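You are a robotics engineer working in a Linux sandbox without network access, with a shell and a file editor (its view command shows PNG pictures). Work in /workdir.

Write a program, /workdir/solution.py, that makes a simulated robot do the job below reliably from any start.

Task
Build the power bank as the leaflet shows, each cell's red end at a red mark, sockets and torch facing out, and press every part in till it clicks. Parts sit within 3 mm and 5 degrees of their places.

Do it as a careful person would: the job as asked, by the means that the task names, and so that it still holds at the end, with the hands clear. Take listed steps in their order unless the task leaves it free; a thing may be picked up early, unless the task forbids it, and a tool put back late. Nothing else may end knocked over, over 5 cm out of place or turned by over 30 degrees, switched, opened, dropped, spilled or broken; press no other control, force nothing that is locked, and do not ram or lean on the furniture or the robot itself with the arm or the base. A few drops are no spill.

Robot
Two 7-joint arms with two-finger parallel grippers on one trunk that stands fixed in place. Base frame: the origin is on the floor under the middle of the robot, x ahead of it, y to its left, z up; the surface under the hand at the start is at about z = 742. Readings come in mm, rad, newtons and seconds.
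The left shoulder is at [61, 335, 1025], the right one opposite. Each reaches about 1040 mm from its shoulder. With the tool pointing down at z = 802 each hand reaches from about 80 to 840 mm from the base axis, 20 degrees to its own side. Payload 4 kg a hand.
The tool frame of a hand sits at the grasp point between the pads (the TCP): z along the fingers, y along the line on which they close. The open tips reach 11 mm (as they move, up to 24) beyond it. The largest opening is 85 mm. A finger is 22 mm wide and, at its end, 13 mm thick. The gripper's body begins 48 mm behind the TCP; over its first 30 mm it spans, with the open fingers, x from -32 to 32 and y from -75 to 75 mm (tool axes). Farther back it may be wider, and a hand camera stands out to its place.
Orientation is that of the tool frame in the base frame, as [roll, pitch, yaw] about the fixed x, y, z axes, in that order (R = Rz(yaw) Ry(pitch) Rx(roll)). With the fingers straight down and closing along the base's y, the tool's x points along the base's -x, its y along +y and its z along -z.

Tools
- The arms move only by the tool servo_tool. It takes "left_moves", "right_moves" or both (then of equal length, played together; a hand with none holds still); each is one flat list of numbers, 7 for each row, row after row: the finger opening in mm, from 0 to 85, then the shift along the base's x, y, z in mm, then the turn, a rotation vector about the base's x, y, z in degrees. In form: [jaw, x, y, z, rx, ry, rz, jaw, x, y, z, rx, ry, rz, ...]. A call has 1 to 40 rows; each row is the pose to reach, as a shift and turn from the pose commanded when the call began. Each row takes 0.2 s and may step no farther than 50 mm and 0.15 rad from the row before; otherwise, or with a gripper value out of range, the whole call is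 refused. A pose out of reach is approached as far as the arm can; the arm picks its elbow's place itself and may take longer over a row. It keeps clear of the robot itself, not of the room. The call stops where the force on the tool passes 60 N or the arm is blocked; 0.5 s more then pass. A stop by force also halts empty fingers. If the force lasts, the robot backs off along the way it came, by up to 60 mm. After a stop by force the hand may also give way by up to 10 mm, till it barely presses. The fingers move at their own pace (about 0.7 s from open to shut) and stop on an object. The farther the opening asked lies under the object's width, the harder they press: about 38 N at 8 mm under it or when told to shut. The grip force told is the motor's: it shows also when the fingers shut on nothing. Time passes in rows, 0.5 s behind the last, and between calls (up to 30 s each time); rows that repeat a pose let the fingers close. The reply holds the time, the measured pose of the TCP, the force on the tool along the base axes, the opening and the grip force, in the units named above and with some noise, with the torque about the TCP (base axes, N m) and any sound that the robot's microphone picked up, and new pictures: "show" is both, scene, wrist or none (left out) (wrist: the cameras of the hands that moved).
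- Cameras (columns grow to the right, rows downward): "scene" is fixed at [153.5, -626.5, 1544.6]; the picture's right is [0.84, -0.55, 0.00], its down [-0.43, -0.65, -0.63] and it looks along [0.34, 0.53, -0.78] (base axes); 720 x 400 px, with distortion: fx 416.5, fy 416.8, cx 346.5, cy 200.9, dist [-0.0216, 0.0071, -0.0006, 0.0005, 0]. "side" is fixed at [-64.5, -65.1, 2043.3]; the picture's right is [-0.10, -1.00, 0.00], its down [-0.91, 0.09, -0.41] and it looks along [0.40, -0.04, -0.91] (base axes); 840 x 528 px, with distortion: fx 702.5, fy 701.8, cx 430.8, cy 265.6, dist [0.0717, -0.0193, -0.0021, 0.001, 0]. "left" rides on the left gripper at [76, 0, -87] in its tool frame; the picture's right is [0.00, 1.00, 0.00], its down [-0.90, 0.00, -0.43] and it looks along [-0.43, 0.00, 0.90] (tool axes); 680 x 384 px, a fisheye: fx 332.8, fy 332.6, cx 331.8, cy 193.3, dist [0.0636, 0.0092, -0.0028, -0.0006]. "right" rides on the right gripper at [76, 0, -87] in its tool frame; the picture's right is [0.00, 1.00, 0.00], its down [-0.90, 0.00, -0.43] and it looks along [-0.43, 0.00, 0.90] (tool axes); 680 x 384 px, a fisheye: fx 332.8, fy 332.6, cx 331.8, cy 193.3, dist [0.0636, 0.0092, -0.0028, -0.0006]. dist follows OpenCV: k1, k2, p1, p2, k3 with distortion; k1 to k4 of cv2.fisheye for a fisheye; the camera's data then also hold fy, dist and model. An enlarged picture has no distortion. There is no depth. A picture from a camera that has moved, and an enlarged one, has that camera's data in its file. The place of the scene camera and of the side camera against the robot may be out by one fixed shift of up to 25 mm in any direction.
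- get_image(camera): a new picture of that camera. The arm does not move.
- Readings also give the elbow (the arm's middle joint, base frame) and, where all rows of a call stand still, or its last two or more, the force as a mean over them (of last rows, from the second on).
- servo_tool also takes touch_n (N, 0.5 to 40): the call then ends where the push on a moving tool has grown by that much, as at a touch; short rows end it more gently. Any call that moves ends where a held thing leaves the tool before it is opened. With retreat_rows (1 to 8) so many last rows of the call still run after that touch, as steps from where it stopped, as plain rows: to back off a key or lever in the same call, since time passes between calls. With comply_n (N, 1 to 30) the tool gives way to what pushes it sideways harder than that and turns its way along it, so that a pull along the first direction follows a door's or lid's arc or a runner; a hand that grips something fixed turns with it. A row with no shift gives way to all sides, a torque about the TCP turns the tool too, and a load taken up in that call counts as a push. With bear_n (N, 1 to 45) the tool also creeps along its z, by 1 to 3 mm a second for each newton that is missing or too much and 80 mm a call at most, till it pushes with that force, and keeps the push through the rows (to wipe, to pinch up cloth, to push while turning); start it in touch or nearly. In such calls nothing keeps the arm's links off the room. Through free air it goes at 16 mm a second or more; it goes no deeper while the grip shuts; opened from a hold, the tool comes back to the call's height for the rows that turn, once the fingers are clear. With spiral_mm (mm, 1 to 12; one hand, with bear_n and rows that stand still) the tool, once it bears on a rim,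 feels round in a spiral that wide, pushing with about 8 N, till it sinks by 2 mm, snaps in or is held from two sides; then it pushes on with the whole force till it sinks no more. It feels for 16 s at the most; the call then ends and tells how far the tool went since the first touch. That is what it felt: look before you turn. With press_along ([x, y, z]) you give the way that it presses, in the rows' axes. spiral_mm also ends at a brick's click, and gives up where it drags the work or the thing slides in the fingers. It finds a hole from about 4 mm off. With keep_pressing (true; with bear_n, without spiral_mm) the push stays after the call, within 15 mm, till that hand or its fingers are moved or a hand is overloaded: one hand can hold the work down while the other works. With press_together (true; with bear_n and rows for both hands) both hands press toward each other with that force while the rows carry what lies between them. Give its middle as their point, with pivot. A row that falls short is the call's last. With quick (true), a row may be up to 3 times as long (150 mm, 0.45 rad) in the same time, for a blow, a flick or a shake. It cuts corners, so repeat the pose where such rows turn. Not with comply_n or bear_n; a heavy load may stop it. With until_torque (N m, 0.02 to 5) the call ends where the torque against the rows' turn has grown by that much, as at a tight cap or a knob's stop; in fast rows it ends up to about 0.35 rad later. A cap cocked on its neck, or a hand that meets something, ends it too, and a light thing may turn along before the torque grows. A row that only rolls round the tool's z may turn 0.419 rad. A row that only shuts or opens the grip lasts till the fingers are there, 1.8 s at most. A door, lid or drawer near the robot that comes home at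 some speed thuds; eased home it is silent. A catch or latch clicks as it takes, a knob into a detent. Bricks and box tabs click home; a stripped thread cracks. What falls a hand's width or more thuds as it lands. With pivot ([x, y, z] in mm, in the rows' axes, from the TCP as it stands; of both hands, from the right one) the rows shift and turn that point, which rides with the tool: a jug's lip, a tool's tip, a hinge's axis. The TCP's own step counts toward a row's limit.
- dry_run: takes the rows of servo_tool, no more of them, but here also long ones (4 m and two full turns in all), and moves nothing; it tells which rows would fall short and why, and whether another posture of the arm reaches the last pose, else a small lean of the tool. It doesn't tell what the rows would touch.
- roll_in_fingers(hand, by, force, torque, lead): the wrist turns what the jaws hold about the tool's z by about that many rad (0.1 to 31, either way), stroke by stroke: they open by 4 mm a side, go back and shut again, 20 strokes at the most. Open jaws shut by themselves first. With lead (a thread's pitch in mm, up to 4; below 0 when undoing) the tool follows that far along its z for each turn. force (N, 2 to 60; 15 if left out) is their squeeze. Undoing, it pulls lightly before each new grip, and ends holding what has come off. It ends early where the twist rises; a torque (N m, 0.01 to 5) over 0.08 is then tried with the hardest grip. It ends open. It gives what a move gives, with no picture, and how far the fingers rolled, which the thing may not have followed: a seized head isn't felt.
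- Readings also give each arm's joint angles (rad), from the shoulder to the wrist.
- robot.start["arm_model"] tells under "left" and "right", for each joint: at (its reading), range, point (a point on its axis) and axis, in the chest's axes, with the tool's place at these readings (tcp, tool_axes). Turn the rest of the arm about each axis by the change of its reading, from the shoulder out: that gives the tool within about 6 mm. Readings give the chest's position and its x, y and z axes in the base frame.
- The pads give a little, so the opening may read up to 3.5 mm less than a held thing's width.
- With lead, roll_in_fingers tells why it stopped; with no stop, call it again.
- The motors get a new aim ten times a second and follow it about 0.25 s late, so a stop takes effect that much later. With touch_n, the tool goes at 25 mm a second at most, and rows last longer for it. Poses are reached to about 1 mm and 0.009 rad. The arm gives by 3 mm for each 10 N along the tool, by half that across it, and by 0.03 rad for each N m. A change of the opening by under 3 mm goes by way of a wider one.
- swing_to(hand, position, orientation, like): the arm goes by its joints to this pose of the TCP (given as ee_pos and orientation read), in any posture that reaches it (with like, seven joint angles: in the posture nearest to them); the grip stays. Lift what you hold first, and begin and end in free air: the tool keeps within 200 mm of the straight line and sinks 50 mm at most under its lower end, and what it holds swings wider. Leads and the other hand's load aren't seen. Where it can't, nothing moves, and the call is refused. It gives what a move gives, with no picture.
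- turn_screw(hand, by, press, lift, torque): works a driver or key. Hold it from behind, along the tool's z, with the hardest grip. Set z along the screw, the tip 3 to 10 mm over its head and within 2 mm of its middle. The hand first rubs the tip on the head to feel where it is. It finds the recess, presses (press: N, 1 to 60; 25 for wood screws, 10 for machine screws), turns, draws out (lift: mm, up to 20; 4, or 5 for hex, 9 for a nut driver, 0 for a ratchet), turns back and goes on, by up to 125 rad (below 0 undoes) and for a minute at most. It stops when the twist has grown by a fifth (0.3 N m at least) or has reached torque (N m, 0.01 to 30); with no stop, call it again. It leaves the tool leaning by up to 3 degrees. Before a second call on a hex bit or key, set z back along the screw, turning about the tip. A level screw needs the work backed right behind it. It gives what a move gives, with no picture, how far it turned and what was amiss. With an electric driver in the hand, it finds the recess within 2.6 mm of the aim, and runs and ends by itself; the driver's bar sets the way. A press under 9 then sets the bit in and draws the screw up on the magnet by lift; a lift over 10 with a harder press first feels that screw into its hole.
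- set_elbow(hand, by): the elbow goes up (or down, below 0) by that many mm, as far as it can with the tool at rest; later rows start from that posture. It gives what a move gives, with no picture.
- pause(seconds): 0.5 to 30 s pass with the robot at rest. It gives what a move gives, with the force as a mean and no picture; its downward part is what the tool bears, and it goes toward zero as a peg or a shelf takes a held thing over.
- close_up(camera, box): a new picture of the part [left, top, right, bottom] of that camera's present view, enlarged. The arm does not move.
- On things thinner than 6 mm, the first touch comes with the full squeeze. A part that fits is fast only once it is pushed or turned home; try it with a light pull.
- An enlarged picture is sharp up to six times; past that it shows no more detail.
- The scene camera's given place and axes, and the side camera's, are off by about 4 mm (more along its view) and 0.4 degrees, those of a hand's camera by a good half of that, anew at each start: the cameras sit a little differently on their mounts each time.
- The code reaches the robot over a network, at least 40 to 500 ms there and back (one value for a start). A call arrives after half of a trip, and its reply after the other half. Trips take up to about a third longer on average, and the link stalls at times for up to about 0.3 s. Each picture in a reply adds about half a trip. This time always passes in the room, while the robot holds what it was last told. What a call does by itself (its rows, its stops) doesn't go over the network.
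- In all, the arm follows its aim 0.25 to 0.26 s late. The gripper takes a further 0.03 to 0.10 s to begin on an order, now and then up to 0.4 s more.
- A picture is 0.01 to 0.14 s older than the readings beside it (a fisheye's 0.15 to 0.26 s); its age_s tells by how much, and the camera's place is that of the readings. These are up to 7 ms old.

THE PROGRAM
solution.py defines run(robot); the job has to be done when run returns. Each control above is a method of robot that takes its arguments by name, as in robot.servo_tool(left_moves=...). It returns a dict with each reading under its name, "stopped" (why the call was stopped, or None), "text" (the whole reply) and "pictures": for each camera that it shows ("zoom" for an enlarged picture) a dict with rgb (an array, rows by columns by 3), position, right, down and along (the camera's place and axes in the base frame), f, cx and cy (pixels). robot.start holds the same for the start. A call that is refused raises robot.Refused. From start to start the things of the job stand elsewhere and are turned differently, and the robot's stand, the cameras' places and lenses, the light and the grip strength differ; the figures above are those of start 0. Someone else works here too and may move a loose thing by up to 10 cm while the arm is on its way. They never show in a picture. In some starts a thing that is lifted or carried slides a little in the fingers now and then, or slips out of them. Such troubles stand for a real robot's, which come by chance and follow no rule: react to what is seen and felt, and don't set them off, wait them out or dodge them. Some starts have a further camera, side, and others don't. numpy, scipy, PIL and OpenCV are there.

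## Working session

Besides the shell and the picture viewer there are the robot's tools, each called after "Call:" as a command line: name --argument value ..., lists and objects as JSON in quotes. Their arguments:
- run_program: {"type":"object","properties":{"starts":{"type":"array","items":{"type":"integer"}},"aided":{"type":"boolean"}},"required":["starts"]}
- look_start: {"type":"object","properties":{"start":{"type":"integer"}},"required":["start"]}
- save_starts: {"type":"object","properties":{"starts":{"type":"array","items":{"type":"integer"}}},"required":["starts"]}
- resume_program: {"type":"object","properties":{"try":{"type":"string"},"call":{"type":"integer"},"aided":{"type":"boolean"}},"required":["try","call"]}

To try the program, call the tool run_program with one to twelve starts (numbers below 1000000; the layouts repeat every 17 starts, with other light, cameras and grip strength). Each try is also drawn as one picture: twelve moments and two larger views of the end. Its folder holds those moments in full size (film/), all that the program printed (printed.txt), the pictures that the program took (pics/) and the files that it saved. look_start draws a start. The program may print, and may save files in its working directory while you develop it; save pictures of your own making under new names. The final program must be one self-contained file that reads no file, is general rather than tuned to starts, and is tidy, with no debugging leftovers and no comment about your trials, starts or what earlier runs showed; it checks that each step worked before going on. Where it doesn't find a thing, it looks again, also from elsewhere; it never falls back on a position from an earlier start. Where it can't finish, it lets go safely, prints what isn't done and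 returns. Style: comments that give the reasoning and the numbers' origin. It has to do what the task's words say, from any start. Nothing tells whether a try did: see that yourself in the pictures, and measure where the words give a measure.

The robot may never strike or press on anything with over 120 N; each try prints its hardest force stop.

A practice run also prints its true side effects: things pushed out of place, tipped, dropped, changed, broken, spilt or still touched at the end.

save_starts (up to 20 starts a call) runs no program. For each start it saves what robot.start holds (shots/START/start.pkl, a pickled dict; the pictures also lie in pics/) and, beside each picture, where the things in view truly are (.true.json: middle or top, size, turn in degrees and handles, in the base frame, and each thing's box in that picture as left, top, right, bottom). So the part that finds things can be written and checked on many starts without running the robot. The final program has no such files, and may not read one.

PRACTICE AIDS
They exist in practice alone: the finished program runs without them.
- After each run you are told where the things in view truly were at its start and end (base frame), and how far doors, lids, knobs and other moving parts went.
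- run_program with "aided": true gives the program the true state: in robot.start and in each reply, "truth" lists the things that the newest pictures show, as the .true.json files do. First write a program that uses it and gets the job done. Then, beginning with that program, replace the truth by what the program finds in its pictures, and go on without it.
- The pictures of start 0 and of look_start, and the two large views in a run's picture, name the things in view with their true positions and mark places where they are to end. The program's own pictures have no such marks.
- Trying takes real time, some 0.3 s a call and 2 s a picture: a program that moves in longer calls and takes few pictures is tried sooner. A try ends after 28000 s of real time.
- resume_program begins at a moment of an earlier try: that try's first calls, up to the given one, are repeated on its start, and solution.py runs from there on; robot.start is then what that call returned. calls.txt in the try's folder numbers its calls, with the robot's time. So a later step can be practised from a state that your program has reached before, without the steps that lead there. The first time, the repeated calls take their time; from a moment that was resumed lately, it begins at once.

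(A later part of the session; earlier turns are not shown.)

Call:
run_program --starts '[200,197,207,208,209,210,211,212,213,214,215,216]'

```text
start 200: the program ran to its end; ended at 1309 s after 749 calls; force stops 0; side effects: none; picture: runs/028_start200/film.png
truly, at the start (base frame, mm): blue bottom shell middle [324.0, -35.0, 751.0], turned 10.0 degrees; green cell middle [347.0, 275.0, 755.0], turned -85.0 degrees; green cell middle [397.0, 279.0, 755.0], turned 95.0 degrees; green cell middle [458.0, 284.0, 758.0], turned 26.0 degrees; green cell middle [606.0, 149.0, 751.0], turned -104.0 degrees; grey cell deck middle [445.0, -17.0, 756.0], turned -89.0 degrees; green cell middle [291.0, 186.0, 751.0], turned 90.0 degrees; green cell middle [384.0, 156.0, 755.0], turned 95.0 degrees; green cell middle [501.0, 215.0, 758.0], turned -16.0 degrees; green cell middle [513.0, 98.0, 751.0], turned 155.0 degrees; white board deck middle [595.0, 12.0, 751.0], turned -91.0 degrees; green charger board middle [482.0, -245.0, 747.0], turned 178.0 degrees; black socket block middle [371.0, -319.0, 747.0], turned -137.0 degrees; yellow torch middle [317.0, -138.0, 748.0], turned 55.0 degrees; charge display middle [383.0, -372.0, 746.0], turned 136.0 degrees; blue top shell middle [541.0, -163.0, 752.0], turned -172.0 degrees
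truly, at the end (base frame, mm): blue bottom shell middle [324.0, -46.0, 751.0], turned 11.0 degrees; green cell middle [357.0, -29.0, 754.0], turned 12.0 degrees; green cell middle [288.0, -42.0, 776.0], turned 10.0 degrees; green cell middle [292.0, -64.0, 776.0], turned 11.0 degrees; green cell middle [357.0, -29.0, 776.0], turned 12.0 degrees; grey cell deck middle [324.0, -46.0, 768.0], turned 11.0 degrees; green cell middle [361.0, -51.0, 754.0], turned 11.0 degrees; green cell middle [288.0, -42.0, 754.0], turned 10.0 degrees; green cell middle [361.0, -50.0, 776.0], turned 11.0 degrees; green cell middle [292.0, -64.0, 754.0], turned 11.0 degrees; white board deck middle [324.0, -46.0, 786.0], turned 11.0 degrees; green charger board middle [324.0, -46.0, 794.0], turned 11.0 degrees; black socket block middle [267.0, -58.0, 794.0], turned 9.0 degrees; yellow torch middle [383.0, -35.0, 795.0], turned 11.0 degrees; charge display middle [342.0, -43.0, 799.0], turned 11.0 degrees; blue top shell middle [324.0, -46.0, 799.0], turned 11.0 degrees
The power bank is built.

start 197: the program ran to its end; ended at 1606 s after 791 calls; force stops 0; side effects: none; picture: runs/028_start197/film.png
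truly, at the start (base frame, mm): blue bottom shell middle [326.0, 0.0, 751.0], turned -94.0 degrees; green cell middle [228.0, 314.0, 751.0], turned 91.0 degrees; green cell middle [330.0, 260.0, 755.0], turned 90.0 degrees; green cell middle [402.0, 286.0, 755.0], turned 84.0 degrees; green cell middle [491.0, 230.0, 751.0], turned -39.0 degrees; grey cell deck middle [407.0, 3.0, 756.0], turned -89.0 degrees; green cell middle [241.0, 18.0, 751.0], turned -10.0 degrees; green cell middle [305.0, 96.0, 751.0], turned 155.0 degrees; green cell middle [380.0, 170.0, 755.0], turned -90.0 degrees; green cell middle [430.0, 170.0, 755.0], turned 90.0 degrees; white board deck middle [538.0, 49.0, 751.0], turned -91.0 degrees; green charger board middle [315.0, -257.0, 747.0], turned 138.0 degrees; black socket block middle [462.0, -392.0, 745.0], turned 125.0 degrees; yellow torch middle [299.0, -144.0, 748.0], turned 17.0 degrees; charge display middle [299.0, -342.0, 747.0], turned -137.0 degrees; blue top shell middle [512.0, -184.0, 752.0], turned -102.0 degrees
truly, at the end (base frame, mm): blue bottom shell middle [318.0, -1.0, 751.0], turned -94.0 degrees; green cell middle [326.0, -37.0, 776.0], turned -94.0 degrees; green cell middle [332.0, 34.0, 776.0], turned -95.0 degrees; green cell middle [310.0, 35.0, 776.0], turned -94.0 degrees; green cell middle [326.0, -37.0, 754.0], turned -94.0 degrees; grey cell deck middle [318.0, -1.0, 768.0], turned -94.0 degrees; green cell middle [332.0, 34.0, 754.0], turned -95.0 degrees; green cell middle [304.0, -35.0, 776.0], turned -94.0 degrees; green cell middle [310.0, 35.0, 754.0], turned -95.0 degrees; green cell middle [304.0, -35.0, 754.0], turned -95.0 degrees; white board deck middle [318.0, -1.0, 786.0],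 turned -94.0 degrees; green charger board middle [318.0, -1.0, 794.0], turned -94.0 degrees; black socket block middle [323.0, 58.0, 794.0], turned -95.0 degrees; yellow torch middle [313.0, -61.0, 795.0], turned -95.0 degrees; charge display middle [317.0, -19.0, 799.0], turned -95.0 degrees; blue top shell middle [318.0, -1.0, 799.0], turned -94.0 degrees
Again, as the part slipped out of the fingers
Again, as the fingers met something beside the cell
The power bank is built.

start 207: the program ran to its end; ended at 1337 s after 732 calls; force stops 0; side effects: none; picture: runs/028_start207/film.png
truly, at the start (base frame, mm): blue bottom shell middle [350.0, 22.0, 751.0], turned -98.0 degrees; green cell middle [330.0, 296.0, 755.0], turned -98.0 degrees; green cell middle [380.0, 290.0, 755.0], turned 82.0 degrees; green cell middle [444.0, 276.0, 758.0], turned 127.0 degrees; green cell middle [567.0, 181.0, 751.0], turned 32.0 degrees; grey cell deck middle [457.0, -2.0, 756.0], turned -111.0 degrees; green cell middle [319.0, 207.0, 755.0], turned -98.0 degrees; green cell middle [387.0, 180.0, 755.0], turned 57.0 degrees; green cell middle [444.0, 113.0, 751.0], turned -4.0 degrees; green cell middle [467.0, 187.0, 755.0], turned 82.0 degrees; white board deck middle [568.0, 28.0, 751.0], turned -91.0 degrees; green charger board middle [339.0, -304.0, 747.0], turned 9.0 degrees; black socket block middle [275.0, 89.0, 747.0], turned 126.0 degrees; yellow torch middle [409.0, -112.0, 748.0], turned 26.0 degrees; charge display middle [417.0, -248.0, 747.0], turned -151.0 degrees; blue top shell middle [641.0, -241.0, 751.0], turned 39.0 degrees
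truly, at the end (base frame, mm): blue bottom shell middle [340.0, 22.0, 751.0], turned -98.0 degrees; green cell middle [346.0, -15.0, 776.0], turned -98.0 degrees; green cell middle [324.0, -12.0, 776.0], turned -98.0 degrees; green cell middle [356.0, 55.0, 776.0], turned -98.0 degrees; green cell middle [346.0, -15.0, 754.0], turned -98.0 degrees; grey cell deck middle [340.0, 22.0, 768.0], turned -98.0 degrees; green cell middle [334.0, 58.0, 754.0], turned -98.0 degrees; green cell middle [356.0, 55.0, 754.0], turned -98.0 degrees; green cell middle [324.0, -12.0, 754.0], turned -98.0 degrees; green cell middle [334.0, 58.0, 776.0], turned -98.0 degrees; white board deck middle [340.0, 22.0, 786.0], turned -98.0 degrees; green charger board middle [340.0, 22.0, 794.0], turned -98.0 degrees; black socket block middle [348.0, 80.0, 794.0], turned -98.0 degrees; yellow torch middle [331.0, -38.0, 795.0], turned -98.0 degrees; charge display middle [337.0, 4.0, 799.0], turned -98.0 degrees; blue top shell middle [340.0, 22.0, 799.0], turned -98.0 degrees
The power bank is built.

start 208: the program ran to its end; ended at 1593 s after 887 calls; force stops 0; side effects: none; picture: runs/028_start208/film.png
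truly, at the start (base frame, mm): blue bottom shell middle [251.0, -150.0, 751.0], turned -81.0 degrees; green cell middle [241.0, 236.0, 753.0], turned 134.0 degrees; green cell middle [371.0, 404.0, 749.0], turned 138.0 degrees; green cell middle [394.0, 275.0, 755.0], turned 84.0 degrees; green cell middle [465.0, 312.0, 755.0], turned 163.0 degrees; grey cell deck middle [421.0, -7.0, 756.0], turned -92.0 degrees; green cell middle [259.0, 152.0, 755.0], turned -117.0 degrees; green cell middle [335.0, 191.0, 755.0], turned -96.0 degrees; green cell middle [384.0, 185.0, 755.0], turned -96.0 degrees; green cell middle [417.0, 128.0, 754.0], turned -91.0 degrees; white board deck middle [527.0, 11.0, 751.0], turned -87.0 degrees; green charger board middle [328.0, -319.0, 747.0], turned 103.0 degrees; black socket block middle [467.0, -388.0, 745.0], turned 113.0 degrees; yellow torch middle [325.0, -126.0, 748.0], turned 40.0 degrees; charge display middle [345.0, -18.0, 747.0], turned 59.0 degrees; blue top shell middle [437.0, -209.0, 752.0], turned 65.0 degrees
truly, at the end (base frame, mm): blue bottom shell middle [244.0, -155.0, 751.0], turned -79.0 degrees; green cell middle [262.0, -187.0, 776.0], turned -80.0 degrees; green cell middle [226.0, -122.0, 776.0], turned -79.0 degrees; grey cell deck middle [244.0, -155.0, 768.0], turned -79.0 degrees; green cell middle [262.0, -187.0, 754.0], turned -78.0 degrees; green cell middle [226.0, -122.0, 754.0], turned -79.0 degrees; green cell middle [248.0, -118.0, 754.0], turned -80.0 degrees; green cell middle [240.0, -192.0, 754.0], turned -80.0 degrees; white board deck middle [244.0, -155.0, 786.0], turned -79.0 degrees; green charger board middle [244.0, -155.0, 794.0], turned -79.0 degrees; black socket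 block middle [233.0, -97.0, 794.0], turned -79.0 degrees; yellow torch middle [255.0, -214.0, 795.0], turned -79.0 degrees; charge display middle [247.0, -172.0, 799.0], turned -79.0 degrees; blue top shell middle [244.0, -155.0, 799.0], turned -79.0 degrees; orange button middle [238.0, -125.0, 809.0], turned -159.0 degrees; cell rest middle [364.0, 233.0, 745.0], turned -96.0 degrees
Again, as the part slipped out of the fingers
Again, as the part slipped out of the fingers
Again, as the left arm was stopped on its way
Again, as the part slipped out of the fingers
Again, as the fingers met something beside the cell
Again, as the display is not where it was
Again, as the part slipped out of the fingers
The power bank is built.

start 209: the program ran to its end; ended at 1455 s after 756 calls; force stops 0; side effects: none; picture: runs/028_start209/film.png
truly, at the start (base frame, mm): blue bottom shell middle [282.0, -20.0, 751.0], turned -99.0 degrees; green cell middle [255.0, 251.0, 756.0], turned 153.0 degrees; green cell middle [309.0, 363.0, 749.0], turned -10.0 degrees; green cell middle [358.0, 311.0, 755.0], turned -85.0 degrees; green cell middle [302.0, 409.0, 749.0], turned -145.0 degrees; grey cell deck middle [425.0, -63.0, 756.0], turned 84.0 degrees; green cell middle [280.0, 170.0, 755.0], turned -90.0 degrees; green cell middle [330.0, 170.0, 755.0], turned -90.0 degrees; green cell middle [380.0, 170.0, 755.0], turned -90.0 degrees; green cell middle [530.0, 97.0, 751.0], turned 178.0 degrees; white board deck middle [524.0, -10.0, 751.0], turned -98.0 degrees; green charger board middle [276.0, -187.0, 747.0], turned 15.0 degrees; black socket block middle [494.0, -391.0, 745.0], turned 52.0 degrees; yellow torch middle [412.0,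 -163.0, 748.0], turned -88.0 degrees; charge display middle [358.0, -334.0, 747.0], turned -20.0 degrees; blue top shell middle [484.0, -294.0, 752.0], turned -33.0 degrees
truly, at the end (base frame, mm): blue bottom shell middle [274.0, -22.0, 751.0], turned -99.0 degrees; green cell middle [279.0, -58.0, 776.0], turned -98.0 degrees; green cell middle [268.0, 15.0, 776.0], turned -99.0 degrees; green cell middle [280.0, -58.0, 754.0], turned -99.0 degrees; green cell middle [290.0, 12.0, 776.0], turned -98.0 degrees; grey cell deck middle [274.0, -22.0, 768.0], turned -99.0 degrees; green cell middle [258.0, -55.0, 754.0], turned -98.0 degrees; green cell middle [290.0, 12.0, 754.0], turned -99.0 degrees; green cell middle [268.0, 15.0, 754.0], turned -99.0 degrees; green cell middle [258.0, -55.0, 776.0], turned -99.0 degrees; white board deck middle [274.0, -22.0, 786.0], turned -99.0 degrees; green charger board middle [274.0, -22.0, 794.0], turned -98.0 degrees; black socket block middle [283.0, 37.0, 794.0], turned -99.0 degrees; yellow torch middle [265.0, -81.0, 795.0], turned -99.0 degrees; charge display middle [271.0, -39.0, 799.0], turned -99.0 degrees; blue top shell middle [274.0, -22.0, 799.0], turned -99.0 degrees
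Again, as the socket block is not where it was
The power bank is built.

start 210: the program ran to its end; ended at 1293 s after 728 calls; force stops 0; side effects: none; picture: runs/028_start210/film.png
truly, at the start (base frame, mm): blue bottom shell middle [298.0, 47.0, 751.0], turned -95.0 degrees; green cell middle [324.0, 475.0, 749.0], turned -66.0 degrees; green cell middle [380.0, 392.0, 755.0], turned 90.0 degrees; green cell middle [436.0, 402.0, 755.0], turned 70.0 degrees; green cell middle [599.0, 399.0, 751.0], turned -142.0 degrees; grey cell deck middle [468.0, 129.0, 756.0], turned -80.0 degrees; green cell middle [282.0, 281.0, 753.0], turned -157.0 degrees; green cell middle [380.0, 270.0, 755.0], turned -90.0 degrees; green cell middle [432.0, 288.0, 757.0], turned 119.0 degrees; green cell middle [480.0, 270.0, 755.0], turned 90.0 degrees; white board deck middle [571.0, 195.0, 751.0], turned -96.0 degrees; green charger board middle [381.0, 156.0, 747.0], turned -102.0 degrees; black socket block middle [511.0, -50.0, 747.0], turned 13.0 degrees; yellow torch middle [384.0, 1.0, 748.0], turned -103.0 degrees; charge display middle [355.0, -76.0, 747.0], turned -166.0 degrees; blue top shell middle [431.0, -188.0, 752.0], turned 121.0 degrees
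truly, at the end (base frame, mm): blue bottom shell middle [302.0, 73.0, 751.0], turned -100.0 degrees; green cell middle [319.0, 106.0, 776.0], turned -99.0 degrees; green cell middle [306.0, 36.0, 754.0], turned -100.0 degrees; green cell middle [297.0, 110.0, 776.0], turned -100.0 degrees; green cell middle [306.0, 36.0, 776.0], turned -100.0 degrees; grey cell deck middle [302.0, 73.0, 768.0], turned -100.0 degrees; green cell middle [284.0, 40.0, 776.0], turned -100.0 degrees; green cell middle [297.0, 110.0, 754.0], turned -100.0 degrees; green cell middle [319.0, 106.0, 754.0], turned -99.0 degrees; green cell middle [284.0, 40.0, 754.0], turned -100.0 degrees; white board deck middle [302.0, 73.0, 786.0], turned -100.0 degrees; green charger board middle [302.0, 73.0, 794.0], turned -100.0 degrees; black socket block middle [312.0, 131.0, 794.0], turned -100.0 degrees; yellow torch middle [291.0, 14.0, 795.0], turned -100.0 degrees; charge display middle [298.0, 55.0, 799.0], turned -100.0 degrees; blue top shell middle [302.0, 73.0, 799.0], turned -100.0 degrees
Again, as the views of the bottom shell disagree
The power bank is built.

start 211: the program ran to its end; ended at 1539 s after 813 calls; force stops 0; side effects: none; picture: runs/028_start211/film.png
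truly, at the start (base frame, mm): blue bottom shell middle [320.0, -58.0, 751.0], turned -94.0 degrees; green cell middle [253.0, 221.0, 751.0], turned -48.0 degrees; green cell middle [393.0, 235.0, 755.0], turned 86.0 degrees; green cell middle [443.0, 232.0, 755.0], turned 86.0 degrees; green cell middle [461.0, 188.0, 755.0], turned -7.0 degrees; grey cell deck middle [405.0, -165.0, 756.0], turned 85.0 degrees; green cell middle [225.0, -58.0, 751.0], turned 134.0 degrees; green cell middle [371.0, 165.0, 757.0], turned -52.0 degrees; green cell middle [334.0, 64.0, 751.0], turned 0.0 degrees; green cell middle [519.0, 84.0, 751.0], turned -170.0 degrees; white board deck middle [521.0, -76.0, 751.0], turned -97.0 degrees; green charger board middle [378.0, -305.0, 747.0], turned -154.0 degrees; black socket block middle [302.0, -428.0, 745.0], turned 116.0 degrees; yellow torch middle [392.0, -43.0, 748.0], turned 104.0 degrees; charge display middle [315.0, -218.0, 747.0], turned 157.0 degrees; blue top shell middle [505.0, -298.0, 752.0], turned -95.0 degrees
truly, at the end (base frame, mm): blue bottom shell middle [317.0, -57.0, 751.0], turned -90.0 degrees; green cell middle [328.0, -93.0, 776.0], turned -91.0 degrees; green cell middle [328.0, -22.0, 776.0], turned -91.0 degrees; green cell middle [306.0, -93.0, 776.0], turned -90.0 degrees; grey cell deck middle [317.0, -57.0, 768.0], turned -90.0 degrees; green cell middle [306.0, -22.0, 776.0], turned -90.0 degrees; green cell middle [306.0, -93.0, 754.0], turned -90.0 degrees; green cell middle [328.0, -22.0, 754.0], turned -90.0 degrees; green cell middle [306.0, -22.0, 754.0], turned -90.0 degrees; white board deck middle [317.0, -57.0, 786.0], turned -90.0 degrees; green charger board middle [317.0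, -57.0, 794.0], turned -91.0 degrees; black socket block middle [317.0, 2.0, 794.0], turned -91.0 degrees; yellow torch middle [317.0, -117.0, 795.0], turned -91.0 degrees; charge display middle [317.0, -75.0, 799.0], turned -90.0 degrees; blue top shell middle [317.0, -57.0, 799.0], turned -90.0 degrees; orange button middle [317.0, -27.0, 809.0], turned -13.0 degrees
Again, as the cell is not where it was
The power bank is built.

start 212: the program ran to its end; ended at 1452 s after 691 calls; force stops 0; side effects: none; picture: runs/028_start212/film.png
truly, at the start (base frame, mm): blue bottom shell middle [260.0, 45.0, 751.0], turned -100.0 degrees; green cell middle [234.0, 424.0, 749.0], turned 72.0 degrees; green cell middle [312.0, 302.0, 755.0], turned 85.0 degrees; green cell middle [380.0, 421.0, 749.0], turned -7.0 degrees; green cell middle [546.0, 410.0, 750.0], turned 54.0 degrees; grey cell deck middle [396.0, 50.0, 756.0], turned -97.0 degrees; green cell middle [255.0, 217.0, 755.0], turned -95.0 degrees; green cell middle [304.0, 212.0, 755.0], turned -95.0 degrees; green cell middle [356.0, 240.0, 757.0], turned 122.0 degrees; green cell middle [536.0, 227.0, 751.0], turned -125.0 degrees; white board deck middle [520.0, 76.0, 751.0], turned -94.0 degrees; green charger board middle [264.0, -115.0, 747.0], turned -30.0 degrees; black socket block middle [276.0, -218.0, 747.0], turned -81.0 degrees; yellow torch middle [432.0, -73.0, 748.0], turned -120.0 degrees; charge display middle [385.0, -148.0, 747.0], turned 162.0 degrees; blue top shell middle [507.0, -146.0, 752.0], turned -91.0 degrees
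truly, at the end (base frame, mm): blue bottom shell middle [254.0, 46.0, 751.0], turned -102.0 degrees; green cell middle [236.0, 13.0, 776.0], turned -101.0 degrees; green cell middle [236.0, 13.0, 754.0], turned -102.0 degrees; green cell middle [258.0, 9.0, 754.0], turned -101.0 degrees; green cell middle [258.0, 9.0, 776.0], turned -102.0 degrees; grey cell deck middle [254.0, 46.0, 768.0], turned -102.0 degrees; green cell middle [272.0, 78.0, 776.0], turned -101.0 degrees; green cell middle [273.0, 78.0, 754.0], turned -102.0 degrees; green cell middle [251.0, 83.0, 754.0], turned -102.0 degrees; green cell middle [251.0, 83.0, 776.0], turned -102.0 degrees; white board deck middle [254.0, 46.0, 786.0], turned -102.0 degrees; green charger board middle [254.0, 46.0, 794.0], turned -102.0 degrees; black socket block middle [267.0, 103.0, 794.0], turned -102.0 degrees; yellow torch middle [242.0, -13.0, 795.0], turned -103.0 degrees; charge display middle [251.0, 28.0, 799.0], turned -102.0 degrees; blue top shell middle [254.0, 46.0, 799.0], turned -102.0 degrees
The power bank is built.

start 213: the program ran to its end; ended at 1270 s after 738 calls; force stops 0; side effects: none; picture: runs/028_start213/film.png
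truly, at the start (base frame, mm): blue bottom shell middle [356.0, -22.0, 751.0], turned -72.0 degrees; green cell middle [291.0, 313.0, 755.0], turned 94.0 degrees; green cell middle [344.0, 273.0, 757.0], turned 61.0 degrees; green cell middle [416.0, 284.0, 755.0], turned 93.0 degrees; green cell middle [590.0, 232.0, 751.0], turned 169.0 degrees; grey cell deck middle [554.0, -102.0, 756.0], turned -155.0 degrees; green cell middle [282.0, 107.0, 751.0], turned -166.0 degrees; green cell middle [371.0, 191.0, 755.0], turned -87.0 degrees; green cell middle [421.0, 194.0, 755.0], turned -87.0 degrees; green cell middle [438.0, 69.0, 751.0], turned 80.0 degrees; white board deck middle [586.0, 66.0, 751.0], turned -62.0 degrees; green charger board middle [346.0, -395.0, 745.0], turned -18.0 degrees; black socket block middle [563.0, -217.0, 747.0], turned -172.0 degrees; yellow torch middle [373.0, -215.0, 748.0], turned -5.0 degrees; charge display middle [457.0, -6.0, 747.0], turned 145.0 degrees; blue top shell middle [536.0, -335.0, 752.0], turned -150.0 degrees
truly, at the end (base frame, mm): blue bottom shell middle [351.0, -25.0, 751.0], turned -70.0 degrees; green cell middle [352.0, -62.0, 776.0], turned -71.0 degrees; green cell middle [329.0, 4.0, 776.0], turned -71.0 degrees; green cell middle [350.0, 12.0, 776.0], turned -71.0 degrees; green cell middle [373.0, -55.0, 776.0], turned -71.0 degrees; grey cell deck middle [351.0, -25.0, 768.0], turned -71.0 degrees; green cell middle [373.0, -55.0, 754.0], turned -70.0 degrees; green cell middle [329.0, 4.0, 754.0], turned -70.0 degrees; green cell middle [350.0, 12.0, 754.0], turned -71.0 degrees; green cell middle [353.0, -62.0, 754.0], turned -71.0 degrees; white board deck middle [351.0, -25.0, 786.0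], turned -70.0 degrees; green charger board middle [351.0, -25.0, 794.0], turned -70.0 degrees; black socket block middle [331.0, 30.0, 794.0], turned -71.0 degrees; yellow torch middle [371.0, -82.0, 795.0], turned -70.0 degrees; charge display middle [357.0, -42.0, 799.0], turned -71.0 degrees; blue top shell middle [351.0, -25.0, 799.0], turned -70.0 degrees
The power bank is built.

start 214: the program ran to its end; ended at 1513 s after 859 calls; force stops 0; side effects: none; picture: runs/028_start214/film.png
truly, at the start (base frame, mm): blue bottom shell middle [326.0, 0.0, 751.0], turned -94.0 degrees; green cell middle [228.0, 314.0, 751.0], turned 91.0 degrees; green cell middle [330.0, 260.0, 755.0], turned 90.0 degrees; green cell middle [402.0, 286.0, 755.0], turned 84.0 degrees; green cell middle [491.0, 230.0, 751.0], turned -39.0 degrees; grey cell deck middle [407.0, 3.0, 756.0], turned -89.0 degrees; green cell middle [241.0, 18.0, 751.0], turned -10.0 degrees; green cell middle [305.0, 96.0, 751.0], turned 155.0 degrees; green cell middle [380.0, 170.0, 755.0], turned -90.0 degrees; green cell middle [430.0, 170.0, 755.0], turned 90.0 degrees; white board deck middle [538.0, 49.0, 751.0], turned -91.0 degrees; green charger board middle [315.0, -257.0, 747.0], turned 138.0 degrees; black socket block middle [462.0, -392.0, 745.0], turned 125.0 degrees; yellow torch middle [299.0, -144.0, 748.0], turned 17.0 degrees; charge display middle [299.0, -342.0, 747.0], turned -137.0 degrees; blue top shell middle [512.0, -184.0, 752.0], turned -102.0 degrees
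truly, at the end (base frame, mm): blue bottom shell middle [319.0, -2.0, 751.0], turned -94.0 degrees; green cell middle [328.0, -38.0, 776.0], turned -94.0 degrees; green cell middle [328.0, -38.0, 754.0], turned -93.0 degrees; green cell middle [333.0, 33.0, 776.0], turned -94.0 degrees; green cell middle [310.0, 34.0, 776.0], turned -94.0 degrees; grey cell deck middle [319.0, -2.0, 768.0], turned -93.0 degrees; green cell middle [333.0, 32.0, 754.0], turned -93.0 degrees; green cell middle [306.0, -37.0, 776.0], turned -93.0 degrees; green cell middle [310.0, 34.0, 754.0], turned -94.0 degrees; green cell middle [306.0, -37.0, 754.0], turned -93.0 degrees; white board deck middle [319.0, -2.0, 786.0], turned -93.0 degrees; green charger board middle [319.0, -2.0, 794.0], turned -93.0 degrees; black socket block middle [323.0, 57.0, 794.0], turned -93.0 degrees; yellow torch middle [316.0, -62.0, 795.0], turned -94.0 degrees; charge display middle [318.0, -20.0, 799.0], turned -94.0 degrees; blue top shell middle [319.0, -2.0, 799.0], turned -93.0 degrees
Again, as the fingers met something beside the cell
Again, as the fingers met something beside the cell
Again, as the fingers met something beside the cell
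The power bank is built.

start 215: the program ran to its end; ended at 1484 s after 720 calls; force stops 0; side effects: none; picture: runs/028_start215/film.png
truly, at the start (base frame, mm): blue bottom shell middle [392.0, 18.0, 751.0], turned 159.0 degrees; green cell middle [353.0, 315.0, 755.0], turned -15.0 degrees; green cell middle [428.0, 267.0, 755.0], turned 87.0 degrees; green cell middle [496.0, 274.0, 757.0], turned 120.0 degrees; green cell middle [625.0, 149.0, 751.0], turned -154.0 degrees; grey cell deck middle [510.0, -10.0, 756.0], turned -90.0 degrees; green cell middle [343.0, 163.0, 755.0], turned -133.0 degrees; green cell middle [415.0, 188.0, 758.0], turned -110.0 degrees; green cell middle [474.0, 175.0, 755.0], turned -93.0 degrees; green cell middle [585.0, 123.0, 751.0], turned 110.0 degrees; white board deck middle [620.0, -116.0, 751.0], turned 96.0 degrees; green charger board middle [370.0, -116.0, 747.0], turned -90.0 degrees; black socket block middle [656.0, 49.0, 747.0], turned 63.0 degrees; yellow torch middle [376.0, -287.0, 748.0], turned 86.0 degrees; charge display middle [353.0, -427.0, 745.0], turned -67.0 degrees; blue top shell middle [458.0, -282.0, 752.0], turned 68.0 degrees
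truly, at the end (base frame, mm): blue bottom shell middle [398.0, 27.0, 751.0], turned 159.0 degrees; green cell middle [361.0, 29.0, 776.0], turned 158.0 degrees; green cell middle [369.0, 50.0, 754.0], turned 159.0 degrees; green cell middle [435.0, 24.0, 776.0], turned 159.0 degrees; green cell middle [427.0, 4.0, 777.0], turned 160.0 degrees; grey cell deck middle [398.0, 27.0, 768.0], turned 159.0 degrees; green cell middle [435.0, 24.0, 754.0], turned 159.0 degrees; green cell middle [427.0, 4.0, 754.0], turned 159.0 degrees; green cell middle [361.0, 29.0, 754.0], turned 160.0 degrees; green cell middle [369.0, 50.0, 776.0], turned 159.0 degrees; white board deck middle [398.0, 27.0, 786.0], turned 159.0 degrees; green charger board middle [398.0, 27.0, 794.0], turned 159.0 degrees; black socket block middle [453.0, 6.0, 794.0], turned 159.0 degrees; yellow torch middle [342.0, 48.0, 795.0], turned 159.0 degrees; charge display middle [381.0, 33.0, 799.0], turned 159.0 degrees; blue top shell middle [398.0, 27.0, 799.0], turned 159.0 degrees
Again, as the part slipped out of the fingers
The power bank is built.

start 216: the program ran to its end; ended at 1372 s after 720 calls; force stops 0; side effects: none; picture: runs/028_start216/film.png
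truly, at the start (base frame, mm): blue bottom shell middle [406.0, 22.0, 751.0], turned -75.0 degrees; green cell middle [397.0, 347.0, 755.0], turned 96.0 degrees; green cell middle [424.0, 363.0, 755.0], turned 85.0 degrees; green cell middle [473.0, 358.0, 755.0], turned 84.0 degrees; green cell middle [603.0, 252.0, 751.0], turned -88.0 degrees; grey cell deck middle [518.0, 72.0, 756.0], turned -98.0 degrees; green cell middle [375.0, 140.0, 751.0], turned -18.0 degrees; green cell middle [437.0, 230.0, 755.0], turned 78.0 degrees; green cell middle [465.0, 269.0, 755.0], turned -96.0 degrees; green cell middle [587.0, 215.0, 751.0], turned 108.0 degrees; white board deck middle [634.0, 81.0, 751.0], turned -104.0 degrees; green charger board middle [562.0, -312.0, 747.0], turned -64.0 degrees; black socket block middle [443.0, -111.0, 747.0], turned 173.0 degrees; yellow torch middle [373.0, -184.0, 748.0], turned -64.0 degrees; charge display middle [389.0, -233.0, 747.0], turned -10.0 degrees; blue top shell middle [591.0, -179.0, 752.0], turned -54.0 degrees
truly, at the end (base frame, mm): blue bottom shell middle [399.0, 20.0, 751.0], turned -74.0 degrees; green cell middle [419.0, -11.0, 776.0], turned -75.0 degrees; green cell middle [398.0, -17.0, 776.0], turned -75.0 degrees; green cell middle [400.0, 57.0, 754.0], turned -75.0 degrees; green cell middle [379.0, 51.0, 776.0], turned -75.0 degrees; grey cell deck middle [399.0, 20.0, 768.0], turned -75.0 degrees; green cell middle [379.0, 51.0, 754.0], turned -75.0 degrees; green cell middle [398.0, -17.0, 754.0], turned -75.0 degrees; green cell middle [419.0, -11.0, 754.0], turned -74.0 degrees; green cell middle [400.0, 57.0, 776.0], turned -74.0 degrees; white board deck middle [399.0, 20.0, 786.0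], turned -75.0 degrees; green charger board middle [399.0, 20.0, 794.0], turned -75.0 degrees; black socket block middle [383.0, 77.0, 794.0], turned -75.0 degrees; yellow torch middle [415.0, -38.0, 795.0], turned -75.0 degrees; charge display middle [404.0, 2.0, 799.0], turned -74.0 degrees; blue top shell middle [399.0, 20.0, 799.0], turned -74.0 degrees
The power bank is built.
```

```bash
cd /workdir && grep -n "TROUBLE\|=====\|STOPPED\|HEARD" runs/028_start208/trace.txt | cut -c1-170 | head -70; n=$(grep -n "stopped on its way" runs/028_start208/trace.txt | head -1 | cut -d: -f1); sed -n "$((n-16)),$((n+12))p" runs/028_start208/trace.txt | cut -c1-190
```

```text
98:[138 238] ===== cell (-35.5, -11, 2.7) try 0 fast 0 0
128:[170 302]    HEARD snap
132:[175 308] ===== cell (-35.5, 11, 2.7) try 0 fast 1 1
164:[205 364]    HEARD snap
168:[209 368] ===== cell (35.5, -11, 2.7) try 0 fast 2 2
199:[241 430]    HEARD snap
203:[245 434] ===== cell (35.5, 11, 2.7) try 0 fast 3 3
233:[275 490]    HEARD snap
237:[280 495] ===== grey deck (0, 0, 12) try 0 fast 4 4
260:[304 538]    HEARD snap
266:[310 544] ===== cell (-35.5, -11, 24.8) try 0 fast 5 5
281:[325 573]    STOPPED stopped in row 9 (left hand): the held thing left the tool; the commanded pose is now the measured one
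282:[325 573] TROUBLE in go the part slipped out of the fingers
300:[350 606] ===== cell (-35.5, -11, 24.8) try 1 fast 5 5
332:[384 683]    HEARD snap
336:[389 688] ===== cell (-35.5, 11, 24.8) try 0 fast 6 6
348:[401 712] TROUBLE in go the part slipped out of the fingers
350:[402 713]    STOPPED stopped in row 3 (left hand): the held thing left the tool; the commanded pose is now the measured one
351:[402 713] TROUBLE in go the left arm was stopped on its way
362:[422 741] ===== cell (-35.5, 11, 24.8) try 2 fast 6 6
377:[436 777]    STOPPED stopped in row 40 (left hand): the held thing left the tool; the commanded pose is now the measured one
378:[436 777] TROUBLE in go the part slipped out of the fingers
384:[446 788] ===== cell (-35.5, 11, 24.8) try 3 fast 6 6
416:[476 839]    HEARD snap
420:[480 843] ===== cell (35.5, -11, 24.8) try 0 fast 7 7
431:[490 866] TROUBLE in pick the fingers met something beside the cell
440:[507 893] ===== cell (35.5, -11, 24.8) try 1 fast 7 7
474:[546 981]    HEARD snap
478:[551 987] ===== cell (35.5, 11, 24.8) try 0 fast 8 8
509:[585 1058]    HEARD snap
513:[589 1062] ===== white deck (0, 0, 34) try 0 fast 9 9
536:[613 1108]    HEARD snap
542:[618 1113] ===== board (0, 0, 48) try 0 fast 10 10
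569:[649 1172]    HEARD snap
575:[655 1179] ===== socket block (-59, 0, 48) try 0 fast 11 11
608:[686 1238]    HEARD snap
612:[690 1242] ===== torch (60, 0, 48) try 0 fast 12 12
644:[728 1320]    HEARD snap
648:[733 1325] ===== display (18, 0, 53) try 0 fast 13 13
662:[743 1347] TROUBLE in pick the display is not where it was
668:[753 1358] ===== display (18, 0, 53) try 1 fast 13 13
699:[784 1410]    HEARD snap
703:[789 1416] ===== top shell (0, 0, 48) try 0 fast 14 14
717:[801 1443]    STOPPED stopped in row 25 (left hand): the held thing left the tool; the commanded pose is now the measured one
718:[801 1443] TROUBLE in go the part slipped out of the fingers
724:[811 1456] ===== top shell (0, 0, 48) try 1 fast 14 14
747:[840 1503]    HEARD snap
753:[845 1508] ===== button (-30, 0, 64) try 0 fast 15 15
789:[881 1578]    HEARD snap
[389 688]    fit stack m0.94 e0.96 [ 245.13 -152.24  741.77] y-80.1 t0.0 d [0.52 0.02 0.07] [ 0.   -0.   -0.05] pic [389]
[389 688] ===== cell (-35.5, 11, 24.8) try 0 fast 6 6
[389 688] pick
[389 688]   plan left [  0. 180.   0.   6.   0.   0.   0.   0.] [393.12 275.28 744.54] y84.0 t1.2 ov 0.0 tool [  1.  -0. 275.]
[392 698]    fit cell m0.98 e0.98 [393.1  275.58 745.86] y84.0 t2.4 d [0.33 0.06 1.31] [-0.   -1.21 -0.01] pic [392]
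[392 698]   plan left [  0. 180.   0.   6.   0.   0.   0.   0.] [393.1  275.58 745.86] y84.0 t2.4 ov 0.0 tool [  2.  -0. 277.]
[394 703]    feel 5 free tool-goal [0.25 0.05 0.3 ] z 803.2 F [-0.3 -0.1  0.2]
[394 703]    settle 1.2 n 0 [0.25 0.05 0.3 ] [-0.01  0.61  0.4 ]
[397 705]    fit cell m0.88 e0.89 [393.15 275.35 745.37] y84.1 t1.2 d [-0.25 -0.08 -0.48] [-0.    1.15  0.04] pic [397]
[397 705]    fit cell m0.95 e0.95 [393.09 275.17 745.08] y84.1 t1.1 d [-0.19  0.05 -0.28] [0.   0.15 0.  ] pic [397, 392]
[398 706]    settle 1 n 1 [0.22 0.28 1.14] [-0.05  0.38  0.23]
[399 709]    feel 4 free tool-goal [-0.03  0.36  0.13] z 774.3 F [ 1.1  1.2 -0.7]
[400 710]    grip 0 18.2 F [ 0.3 -0.8  0.7]
[401 712] TROUBLE in go the part slipped out of the fingers
[401 712] recover
[402 713]    STOPPED stopped in row 3 (left hand): the held thing left the tool; the commanded pose is now the measured one
[402 713] TROUBLE in go the left arm was stopped on its way
[402 713] recover
[408 720]    fit stack m0.00 e0.00 [ 245.13 -152.24  741.7 ] y-80.1 t0.0 d [0. 0. 0.] [0. 0. 0.] pic [408]
[412 723]    fit stack m0.07 e0.12 [424.99 311.05 741.74] y168.2 t0.0 d [-3.13  0.35  0.04] [ 0.   -0.    0.23] pic [412]
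[412 723]    fit stack m0.02 e0.09 [447.8  307.15 741.71] y-6.6 t0.0 d [1.05 0.58 0.01] [-0.   -0.    5.38] pic [412]
[412 723]    fit stack m0.01 e0.03 [420.17 314.4  741.67] y-16.5 t0.0 d [-2.28  1.92 -0.03] [-0.   -0.   -4.45] pic [412]
[416 727]    fit cell m0.87 e0.87 [393.35 275.78 745.22] y84.4 t1.0 d [-0.03 -1.38  3.52] [ 0.01 -1.05  4.36] pic [416]
[416 727]    fit cell m0.03 e0.12 [393.27 275.1  745.61] y-95.6 t0.8 d [0.71 1.42 3.91] [-0.08 -0.79  4.39] pic [416]
[416 727]   scan - [] + [('cell', '[393.35 275.78 745.22] y84.4 t1.0')]
[420 740]    fit stack m0.89 e0.91 [ 245.17 -151.66  741.79] y-80.1 t0.0 d [-0.56  0.13  0.09] [0.   0.   0.01] pic [420]
[422 741]   scan - [] + []
[422 741] ===== cell (-35.5, 11, 24.8) try 2 fast 6 6
[422 741] pick
```

```bash
cd /workdir && grep -B8 "TROUBLE" runs/028_start214/trace.txt | cut -c1-190; grep -B8 "TROUBLE in pick" runs/028_start197/trace.txt | cut -c1-190
```

```text
[462 807]    fit cell m0.89 e0.93 [228.28 314.16 740.61] y91.1 t1.6 d [ 1.66 -1.71  1.55] [-0.   -3.   -0.75] pic [462]
[462 807]   plan left [  4.7 180.    0.    6.   -5.   15.    0.    0. ] [228.28 314.16 740.61] y91.1 t1.6 ov 0.0 tool [ -4.  15. 272.]
[464 812]    feel 5 free tool-goal [-1.38  1.03  0.06] z 796.8 F [0.3 0.2 0.1]
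[466 814]    settle 1.2 n 2 [0.02 0.53 0.36] [-0.49 -0.34  0.1 ]
[468 816]    fit cell m0.73 e0.81 [227.59 311.89 738.31] y91.3 t0.4 d [-2.32  0.73 -2.24] [0.   1.98 0.21] pic [468]
[468 816]    fit cell m0.78 e0.87 [228.31 314.02 740.72] y91.1 t1.1 d [ 1.6  -0.57  1.63] [-0.   -1.45 -0.22] pic [468, 462]
[468 816]    settle 1 n 0 [-0.    0.15  0.28] [ 0.04 -0.33  0.11]
[469 818]    feel 4 touch tool-goal [0.58 0.93 3.46] z 773.3 F [ 0.   0.5 -0.6]
[469 818] TROUBLE in pick the fingers met something beside the cell
--
[490 850]    fit cell m0.92 e0.97 [228.44 313.54 740.72] y91.4 t0.0 d [-0.48 -0.12  0.01] [0.   1.08 0.36] pic [490]
[490 850]   plan left [ 6.2  0.   8.1  6.  -5.  15.   0.   0. ] [228.44 313.54 740.72] y91.4 t0.0 ov 0.0 tool [  5.  15. 103.]
[492 856]    feel 5 free tool-goal [ 0.39 -0.01  1.65] z 798.4 F [-0.2 -0.8 -0.2]
[492 856]    settle 1.2 n 0 [ 0.39 -0.01  1.65] [-0.01  0.11 -0.04]
[495 858]    fit cell m0.72 e0.83 [227.55 315.24 739.73] y91.2 t0.7 d [ 1.72  0.85 -1.  ] [ 0.   -0.73 -0.29] pic [495]
[495 858]    fit cell m0.71 e0.82 [228.49 313.18 741.92] y91.4 t0.6 d [-2.05 -0.9   2.22] [-0.    1.36  0.28] pic [495, 490]
[495 858]    settle 1 n 0 [ 0.46 -0.37  0.22] [ 0.63  0.12 -0.03]
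[496 861]    feel 4 touch tool-goal [ 1.03 -0.72  3.68] z 774.8 F [-0.2  0.9  1.1]
[496 861] TROUBLE in pick the fingers met something beside the cell
--
[516 892]    fit cell m0.93 e0.98 [228.03 314.11 740.69] y91.1 t1.0 d [ 0.95  0.44 -1.22] [ 0.   -1.66 -0.29] pic [516]
[516 892]   plan left [  6.2 180.   -8.1   6.   -5.   15.    0.    0. ] [228.03 314.11 740.69] y91.1 t1.0 ov 0.0 tool [ -4.  15. 273.]
[518 896]    feel 5 free tool-goal [-0.28 -0.28  0.16] z 796.8 F [ 0.3 -0.3 -0.3]
[518 896]    settle 1.2 n 0 [-0.28 -0.28  0.16] [ 0.02  0.36 -0.16]
[521 899]    fit cell m0.71 e0.79 [227.67 313.44 740.02] y91.0 t0.5 d [-0.67  0.37 -0.66] [-0.    0.53 -0.16] pic [521]
[521 899]    fit cell m0.82 e0.90 [227.99 314.13 740.88] y91.1 t1.0 d [ 0.69 -0.33  0.86] [-0.   -0.55  0.08] pic [521, 516]
[521 899]    settle 1 n 0 [-0.03 -0.16  0.27] [-0.    0.3  -0.07]
[522 902]    feel 4 touch tool-goal [ 0.85 -0.18  3.35] z 773.2 F [-0.5  1.   0.7]
[522 902] TROUBLE in pick the fingers met something beside the cell
[462 932]   plan left [  4.7 180.    0.    6.   -5.   15.    0.    0. ] [228.42 313.95 740.66] y91.1 t1.7 ov 0.0 tool [ -4.  15. 272.]
[463 934]    go left [-2.78  0.82  0.87] [ 10.  18.  15. 136. -11.  42. -77.] F [ 0.   0.9 -0.9]
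[464 937]    feel 5 free tool-goal [-2.12  0.17 -0.8 ] z 796.0 F [-1.5  0.1  0.4]
[465 939]    settle 1.2 n 1 [-0.82 -0.43  0.3 ] [-0.24 -0.15  0.06]
[467 940]    fit cell m0.76 e0.84 [228.23 313.63 739.72] y91.0 t0.6 d [-0.34  0.19 -0.93] [-0.    1.15 -0.11] pic [467]
[467 940]    fit cell m0.84 e0.92 [228.32 313.65 739.8 ] y91.2 t0.6 d [ 0.02 -0.09  0.08] [0.   0.02 0.14] pic [467, 462]
[468 942]    settle 1 n 1 [-0.39  0.02 -0.67] [-0.07  0.34  0.05]
[469 945]    feel 4 touch tool-goal [0.88 0.83 2.6 ] z 771.5 F [-0.5  0.7  0.7]
[469 945] TROUBLE in pick the fingers met something beside the cell
```

```bash
cd /workdir && awk -F'[][ ]' '$2>=523 && $2<=575' runs/028_start214/trace.txt | grep -v "fit stack\|settle" | cut -c1-170 | head -40; sed -n 128,161p src/20_shapes.py; grep -h "plan" runs/02[78]_*/trace.txt | sed 's/.*plan [a-z]* \[\([^]]*\)\].*/\1/' | awk '{print "lean",$5,"roll",$6,"int",$8}' | sort | uniq -c | sort -rn | head -30
```

```text
[533 913]   scan - [] + []
[539 927]   scan - [] + []
[539 927] ===== cell (35.5, 11, 24.8) try 3 fast 8 8
[539 927] pick
[539 927]   plan left [ 19.8  90.    0.    6.  -16.    0.    0.    1. ] [227.99 314.13 740.88] y91.1 t1.0 ov 0.0 tool [  1.  16. 187.]
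[543 937]    fit cell m0.91 e0.99 [227.64 314.08 740.27] y90.4 t1.3 d [-0.05  0.35 -0.61] [ 0.   -0.23 -0.64] pic [543]
[543 937]   plan left [ 19.8  90.    0.    6.  -16.    0.    0.    1. ] [227.64 314.08 740.27] y90.4 t1.3 ov 0.0 tool [  1.  16. 187.]
[545 942]    feel 5 free tool-goal [-0.02  1.26  0.43] z 792.0 F [ 0.5 -0.7 -0.1]
[548 944]    fit cell m0.88 e0.95 [226.19 314.22 739.59] y91.2 t0.2 d [ 0.13  1.45 -0.69] [0.   1.04 0.74] pic [548]
[548 944]    fit cell m0.90 e0.96 [227.83 314.09 740.89] y90.2 t1.1 d [-0.16 -1.64  1.31] [ 0.   -0.88 -0.92] pic [548, 543]
[549 947]    feel 4 free tool-goal [0.51 0.26 0.61] z 765.9 F [ 0.7 -0.4  0.8]
[550 949]    grip 0 65.2 F [0.2 0.4 0.9]
[551 951] set_aside
[551 951]    to [502.88 280.01 799.79] y0.5 t0.0 risk [1.6 1.1 1.  1.  1.  1.  1.  1.  0.7 0.2]
[554 966]    feel 3 touch tool-goal [0.42 0.59 8.31] z 768.1 F [-0.3  0.2  0.2]
[554 966] let_go
[555 967]    grip 72 72.1 F [ 0.1 -0.9 -0.5]
[556 968] ===== cell (35.5, 11, 24.8) try 4 fast 8 8
[556 968] pick
[556 968]   plan left [  0. 180.   0.   6.   0.   0.   0.   0.] [502.35 280.44 741.91] y90.5 t0.3 ov 0.0 tool [ -0.  -0. 277.]
[559 976]    tidy 2 [ 41.  37.  43. 102. -30.  54. -75.] [ 22.  32.  14. 101. -10.  48. -94.] [ 256.  168. 1356.]
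[562 979]    fit cell m0.97 e0.98 [493.48 281.09 741.43] y90.6 t2.8 d [ 0.73  8.87 -0.48] [-0.   -3.08  0.09] pic [562]
[562 979]   plan left [  0. 180.   0.   6.   0.   0.   0.   0.] [493.48 281.09 741.43] y90.6 t2.8 ov 0.0 tool [  3.   0. 280.]
[564 983]    feel 5 free tool-goal [-0.31 -0.04  0.15] z 798.6 F [0.1 0.2 0.2]
[567 985]    fit cell m0.95 e0.98 [493.74 280.36 740.83] y90.6 t1.0 d [-0.76 -0.25 -0.56] [ 0.    1.73 -0.04] pic [567]
[567 985]    fit cell m0.96 e0.99 [493.58 280.68 741.3 ] y90.5 t1.3 d [0.32 0.16 0.46] [ 0.   -0.31 -0.03] pic [567, 562]
[569 990]    feel 4 free tool-goal [-1.48  0.21  0.02] z 770.4 F [-0.8 -0.3 -0.4]
[570 991]    grip 0 18.4 F [1.5 0.3 0.6]
[571 992] carry
[571 992]    to [510.   180.   808.25] y27.7 t0.9 risk [0.4 0.4 0.3 0.3 0.2 0.2 0.2 0.2 0.2 0.2]
[572 998]    to [387.72  34.89 807.9 ] y-92.4 t0.0 risk [0.2 0.3 0.6 0.8 0.9 0.7 0.4 0.2 0.2 0.5]
[574 1007]    tidy 1 [ 18.  42. -36. 105.  34.  44.  20.] [ 38.  36.  -5. 106.   5.  38.  46.] [ 324.  251. 1341.]
        u, v = unit(to_eye), np.cross(axis, unit(to_eye))
        t = np.arange(0, 2 * np.pi, pitch / radius)[:, None]
        graze = np.arccos(min(radius / norm(to_eye), 1))
        for side in (-1, 1):
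            points.append(middle + side * half + radius * (u * np.cos(t) + v * np.sin(t)))
            ways.append(v * np.cos(t) - u * np.sin(t))
            rim = middle + radius * (u * np.cos(graze) + side * v * np.sin(graze))
            line(rim - half, rim + half)
    return np.vstack(points), np.vstack(ways)


def top_view(solids, pitch, rim=0):
    """A grid of points on a shape as seen from above, and their colours."""
    low, high = bounds(solids)
    x, y = np.meshgrid(*(np.arange(low[i] - rim + 0.1, high[i] + rim, pitch) for i in (0, 1)))
    far = 1e5
    depth, colours = cast([(solids, np.eye(4))], np.array([0, 0, far]), np.c_[x.flat, y.flat, np.zeros(x.size)])
    z = np.where(np.isfinite(depth), far - depth, high[2] / 2)
    return np.dstack([x, y, z.reshape(x.shape)]), colours.reshape(x.shape)


def fingertip(opening):
    """How far the tips reach beyond the TCP; measured by touching the table."""
    return np.interp(opening, (18, 30, 40, 51, 65, 75, 85), (24.1, 23.7, 22.4, 20.8, 17.6, 14.6, 10.9))


def gripper(opening):
    """Pads, finger links and body in the tool frame, a little oversize."""
    y, z = opening / 2, fingertip(opening)
    return mirrored(box('hand', 11.5, (y, y + 8), (z - 38, z))
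                    + box('hand', 14.5, (y + 1, y + 19), (z - 45, z - 14))
                    + box('hand', 20, (y, y + 27), (-60, z - 34))
                    + box('hand', 20, (0.6 * y, y + 38), (-70, -38))
                    + box('hand', 24, (0, 45), (-150, -52)), 1)
    729 lean 0. roll 0. int 0.
     14 lean 5. roll 0. int 0.
     13 lean -5. roll 0. int 0.
      7 lean 5. roll 15. int 0.
      7 lean -5. roll 15. int 0.
      6 lean 0. roll 0. int 1.
      6 lean 0. roll -8. int 0.
      4 lean 0. roll 8. int 0.
      4 lean 0. roll 15. int 0.
      3 lean -5. roll 8. int 0.
      2 lean 5. roll -8. int 0.
      2 lean -25. roll 0. int 1.
      2 lean -16. roll 0. int 1.
      2 lean -16. roll 0. int 0.
      2 lean -10. roll 0. int 0.
      1 lean 5. roll 0. int 1.
      1 lean -5. roll -8. int 0.
      1 lean -10. roll 8. int 0.
```

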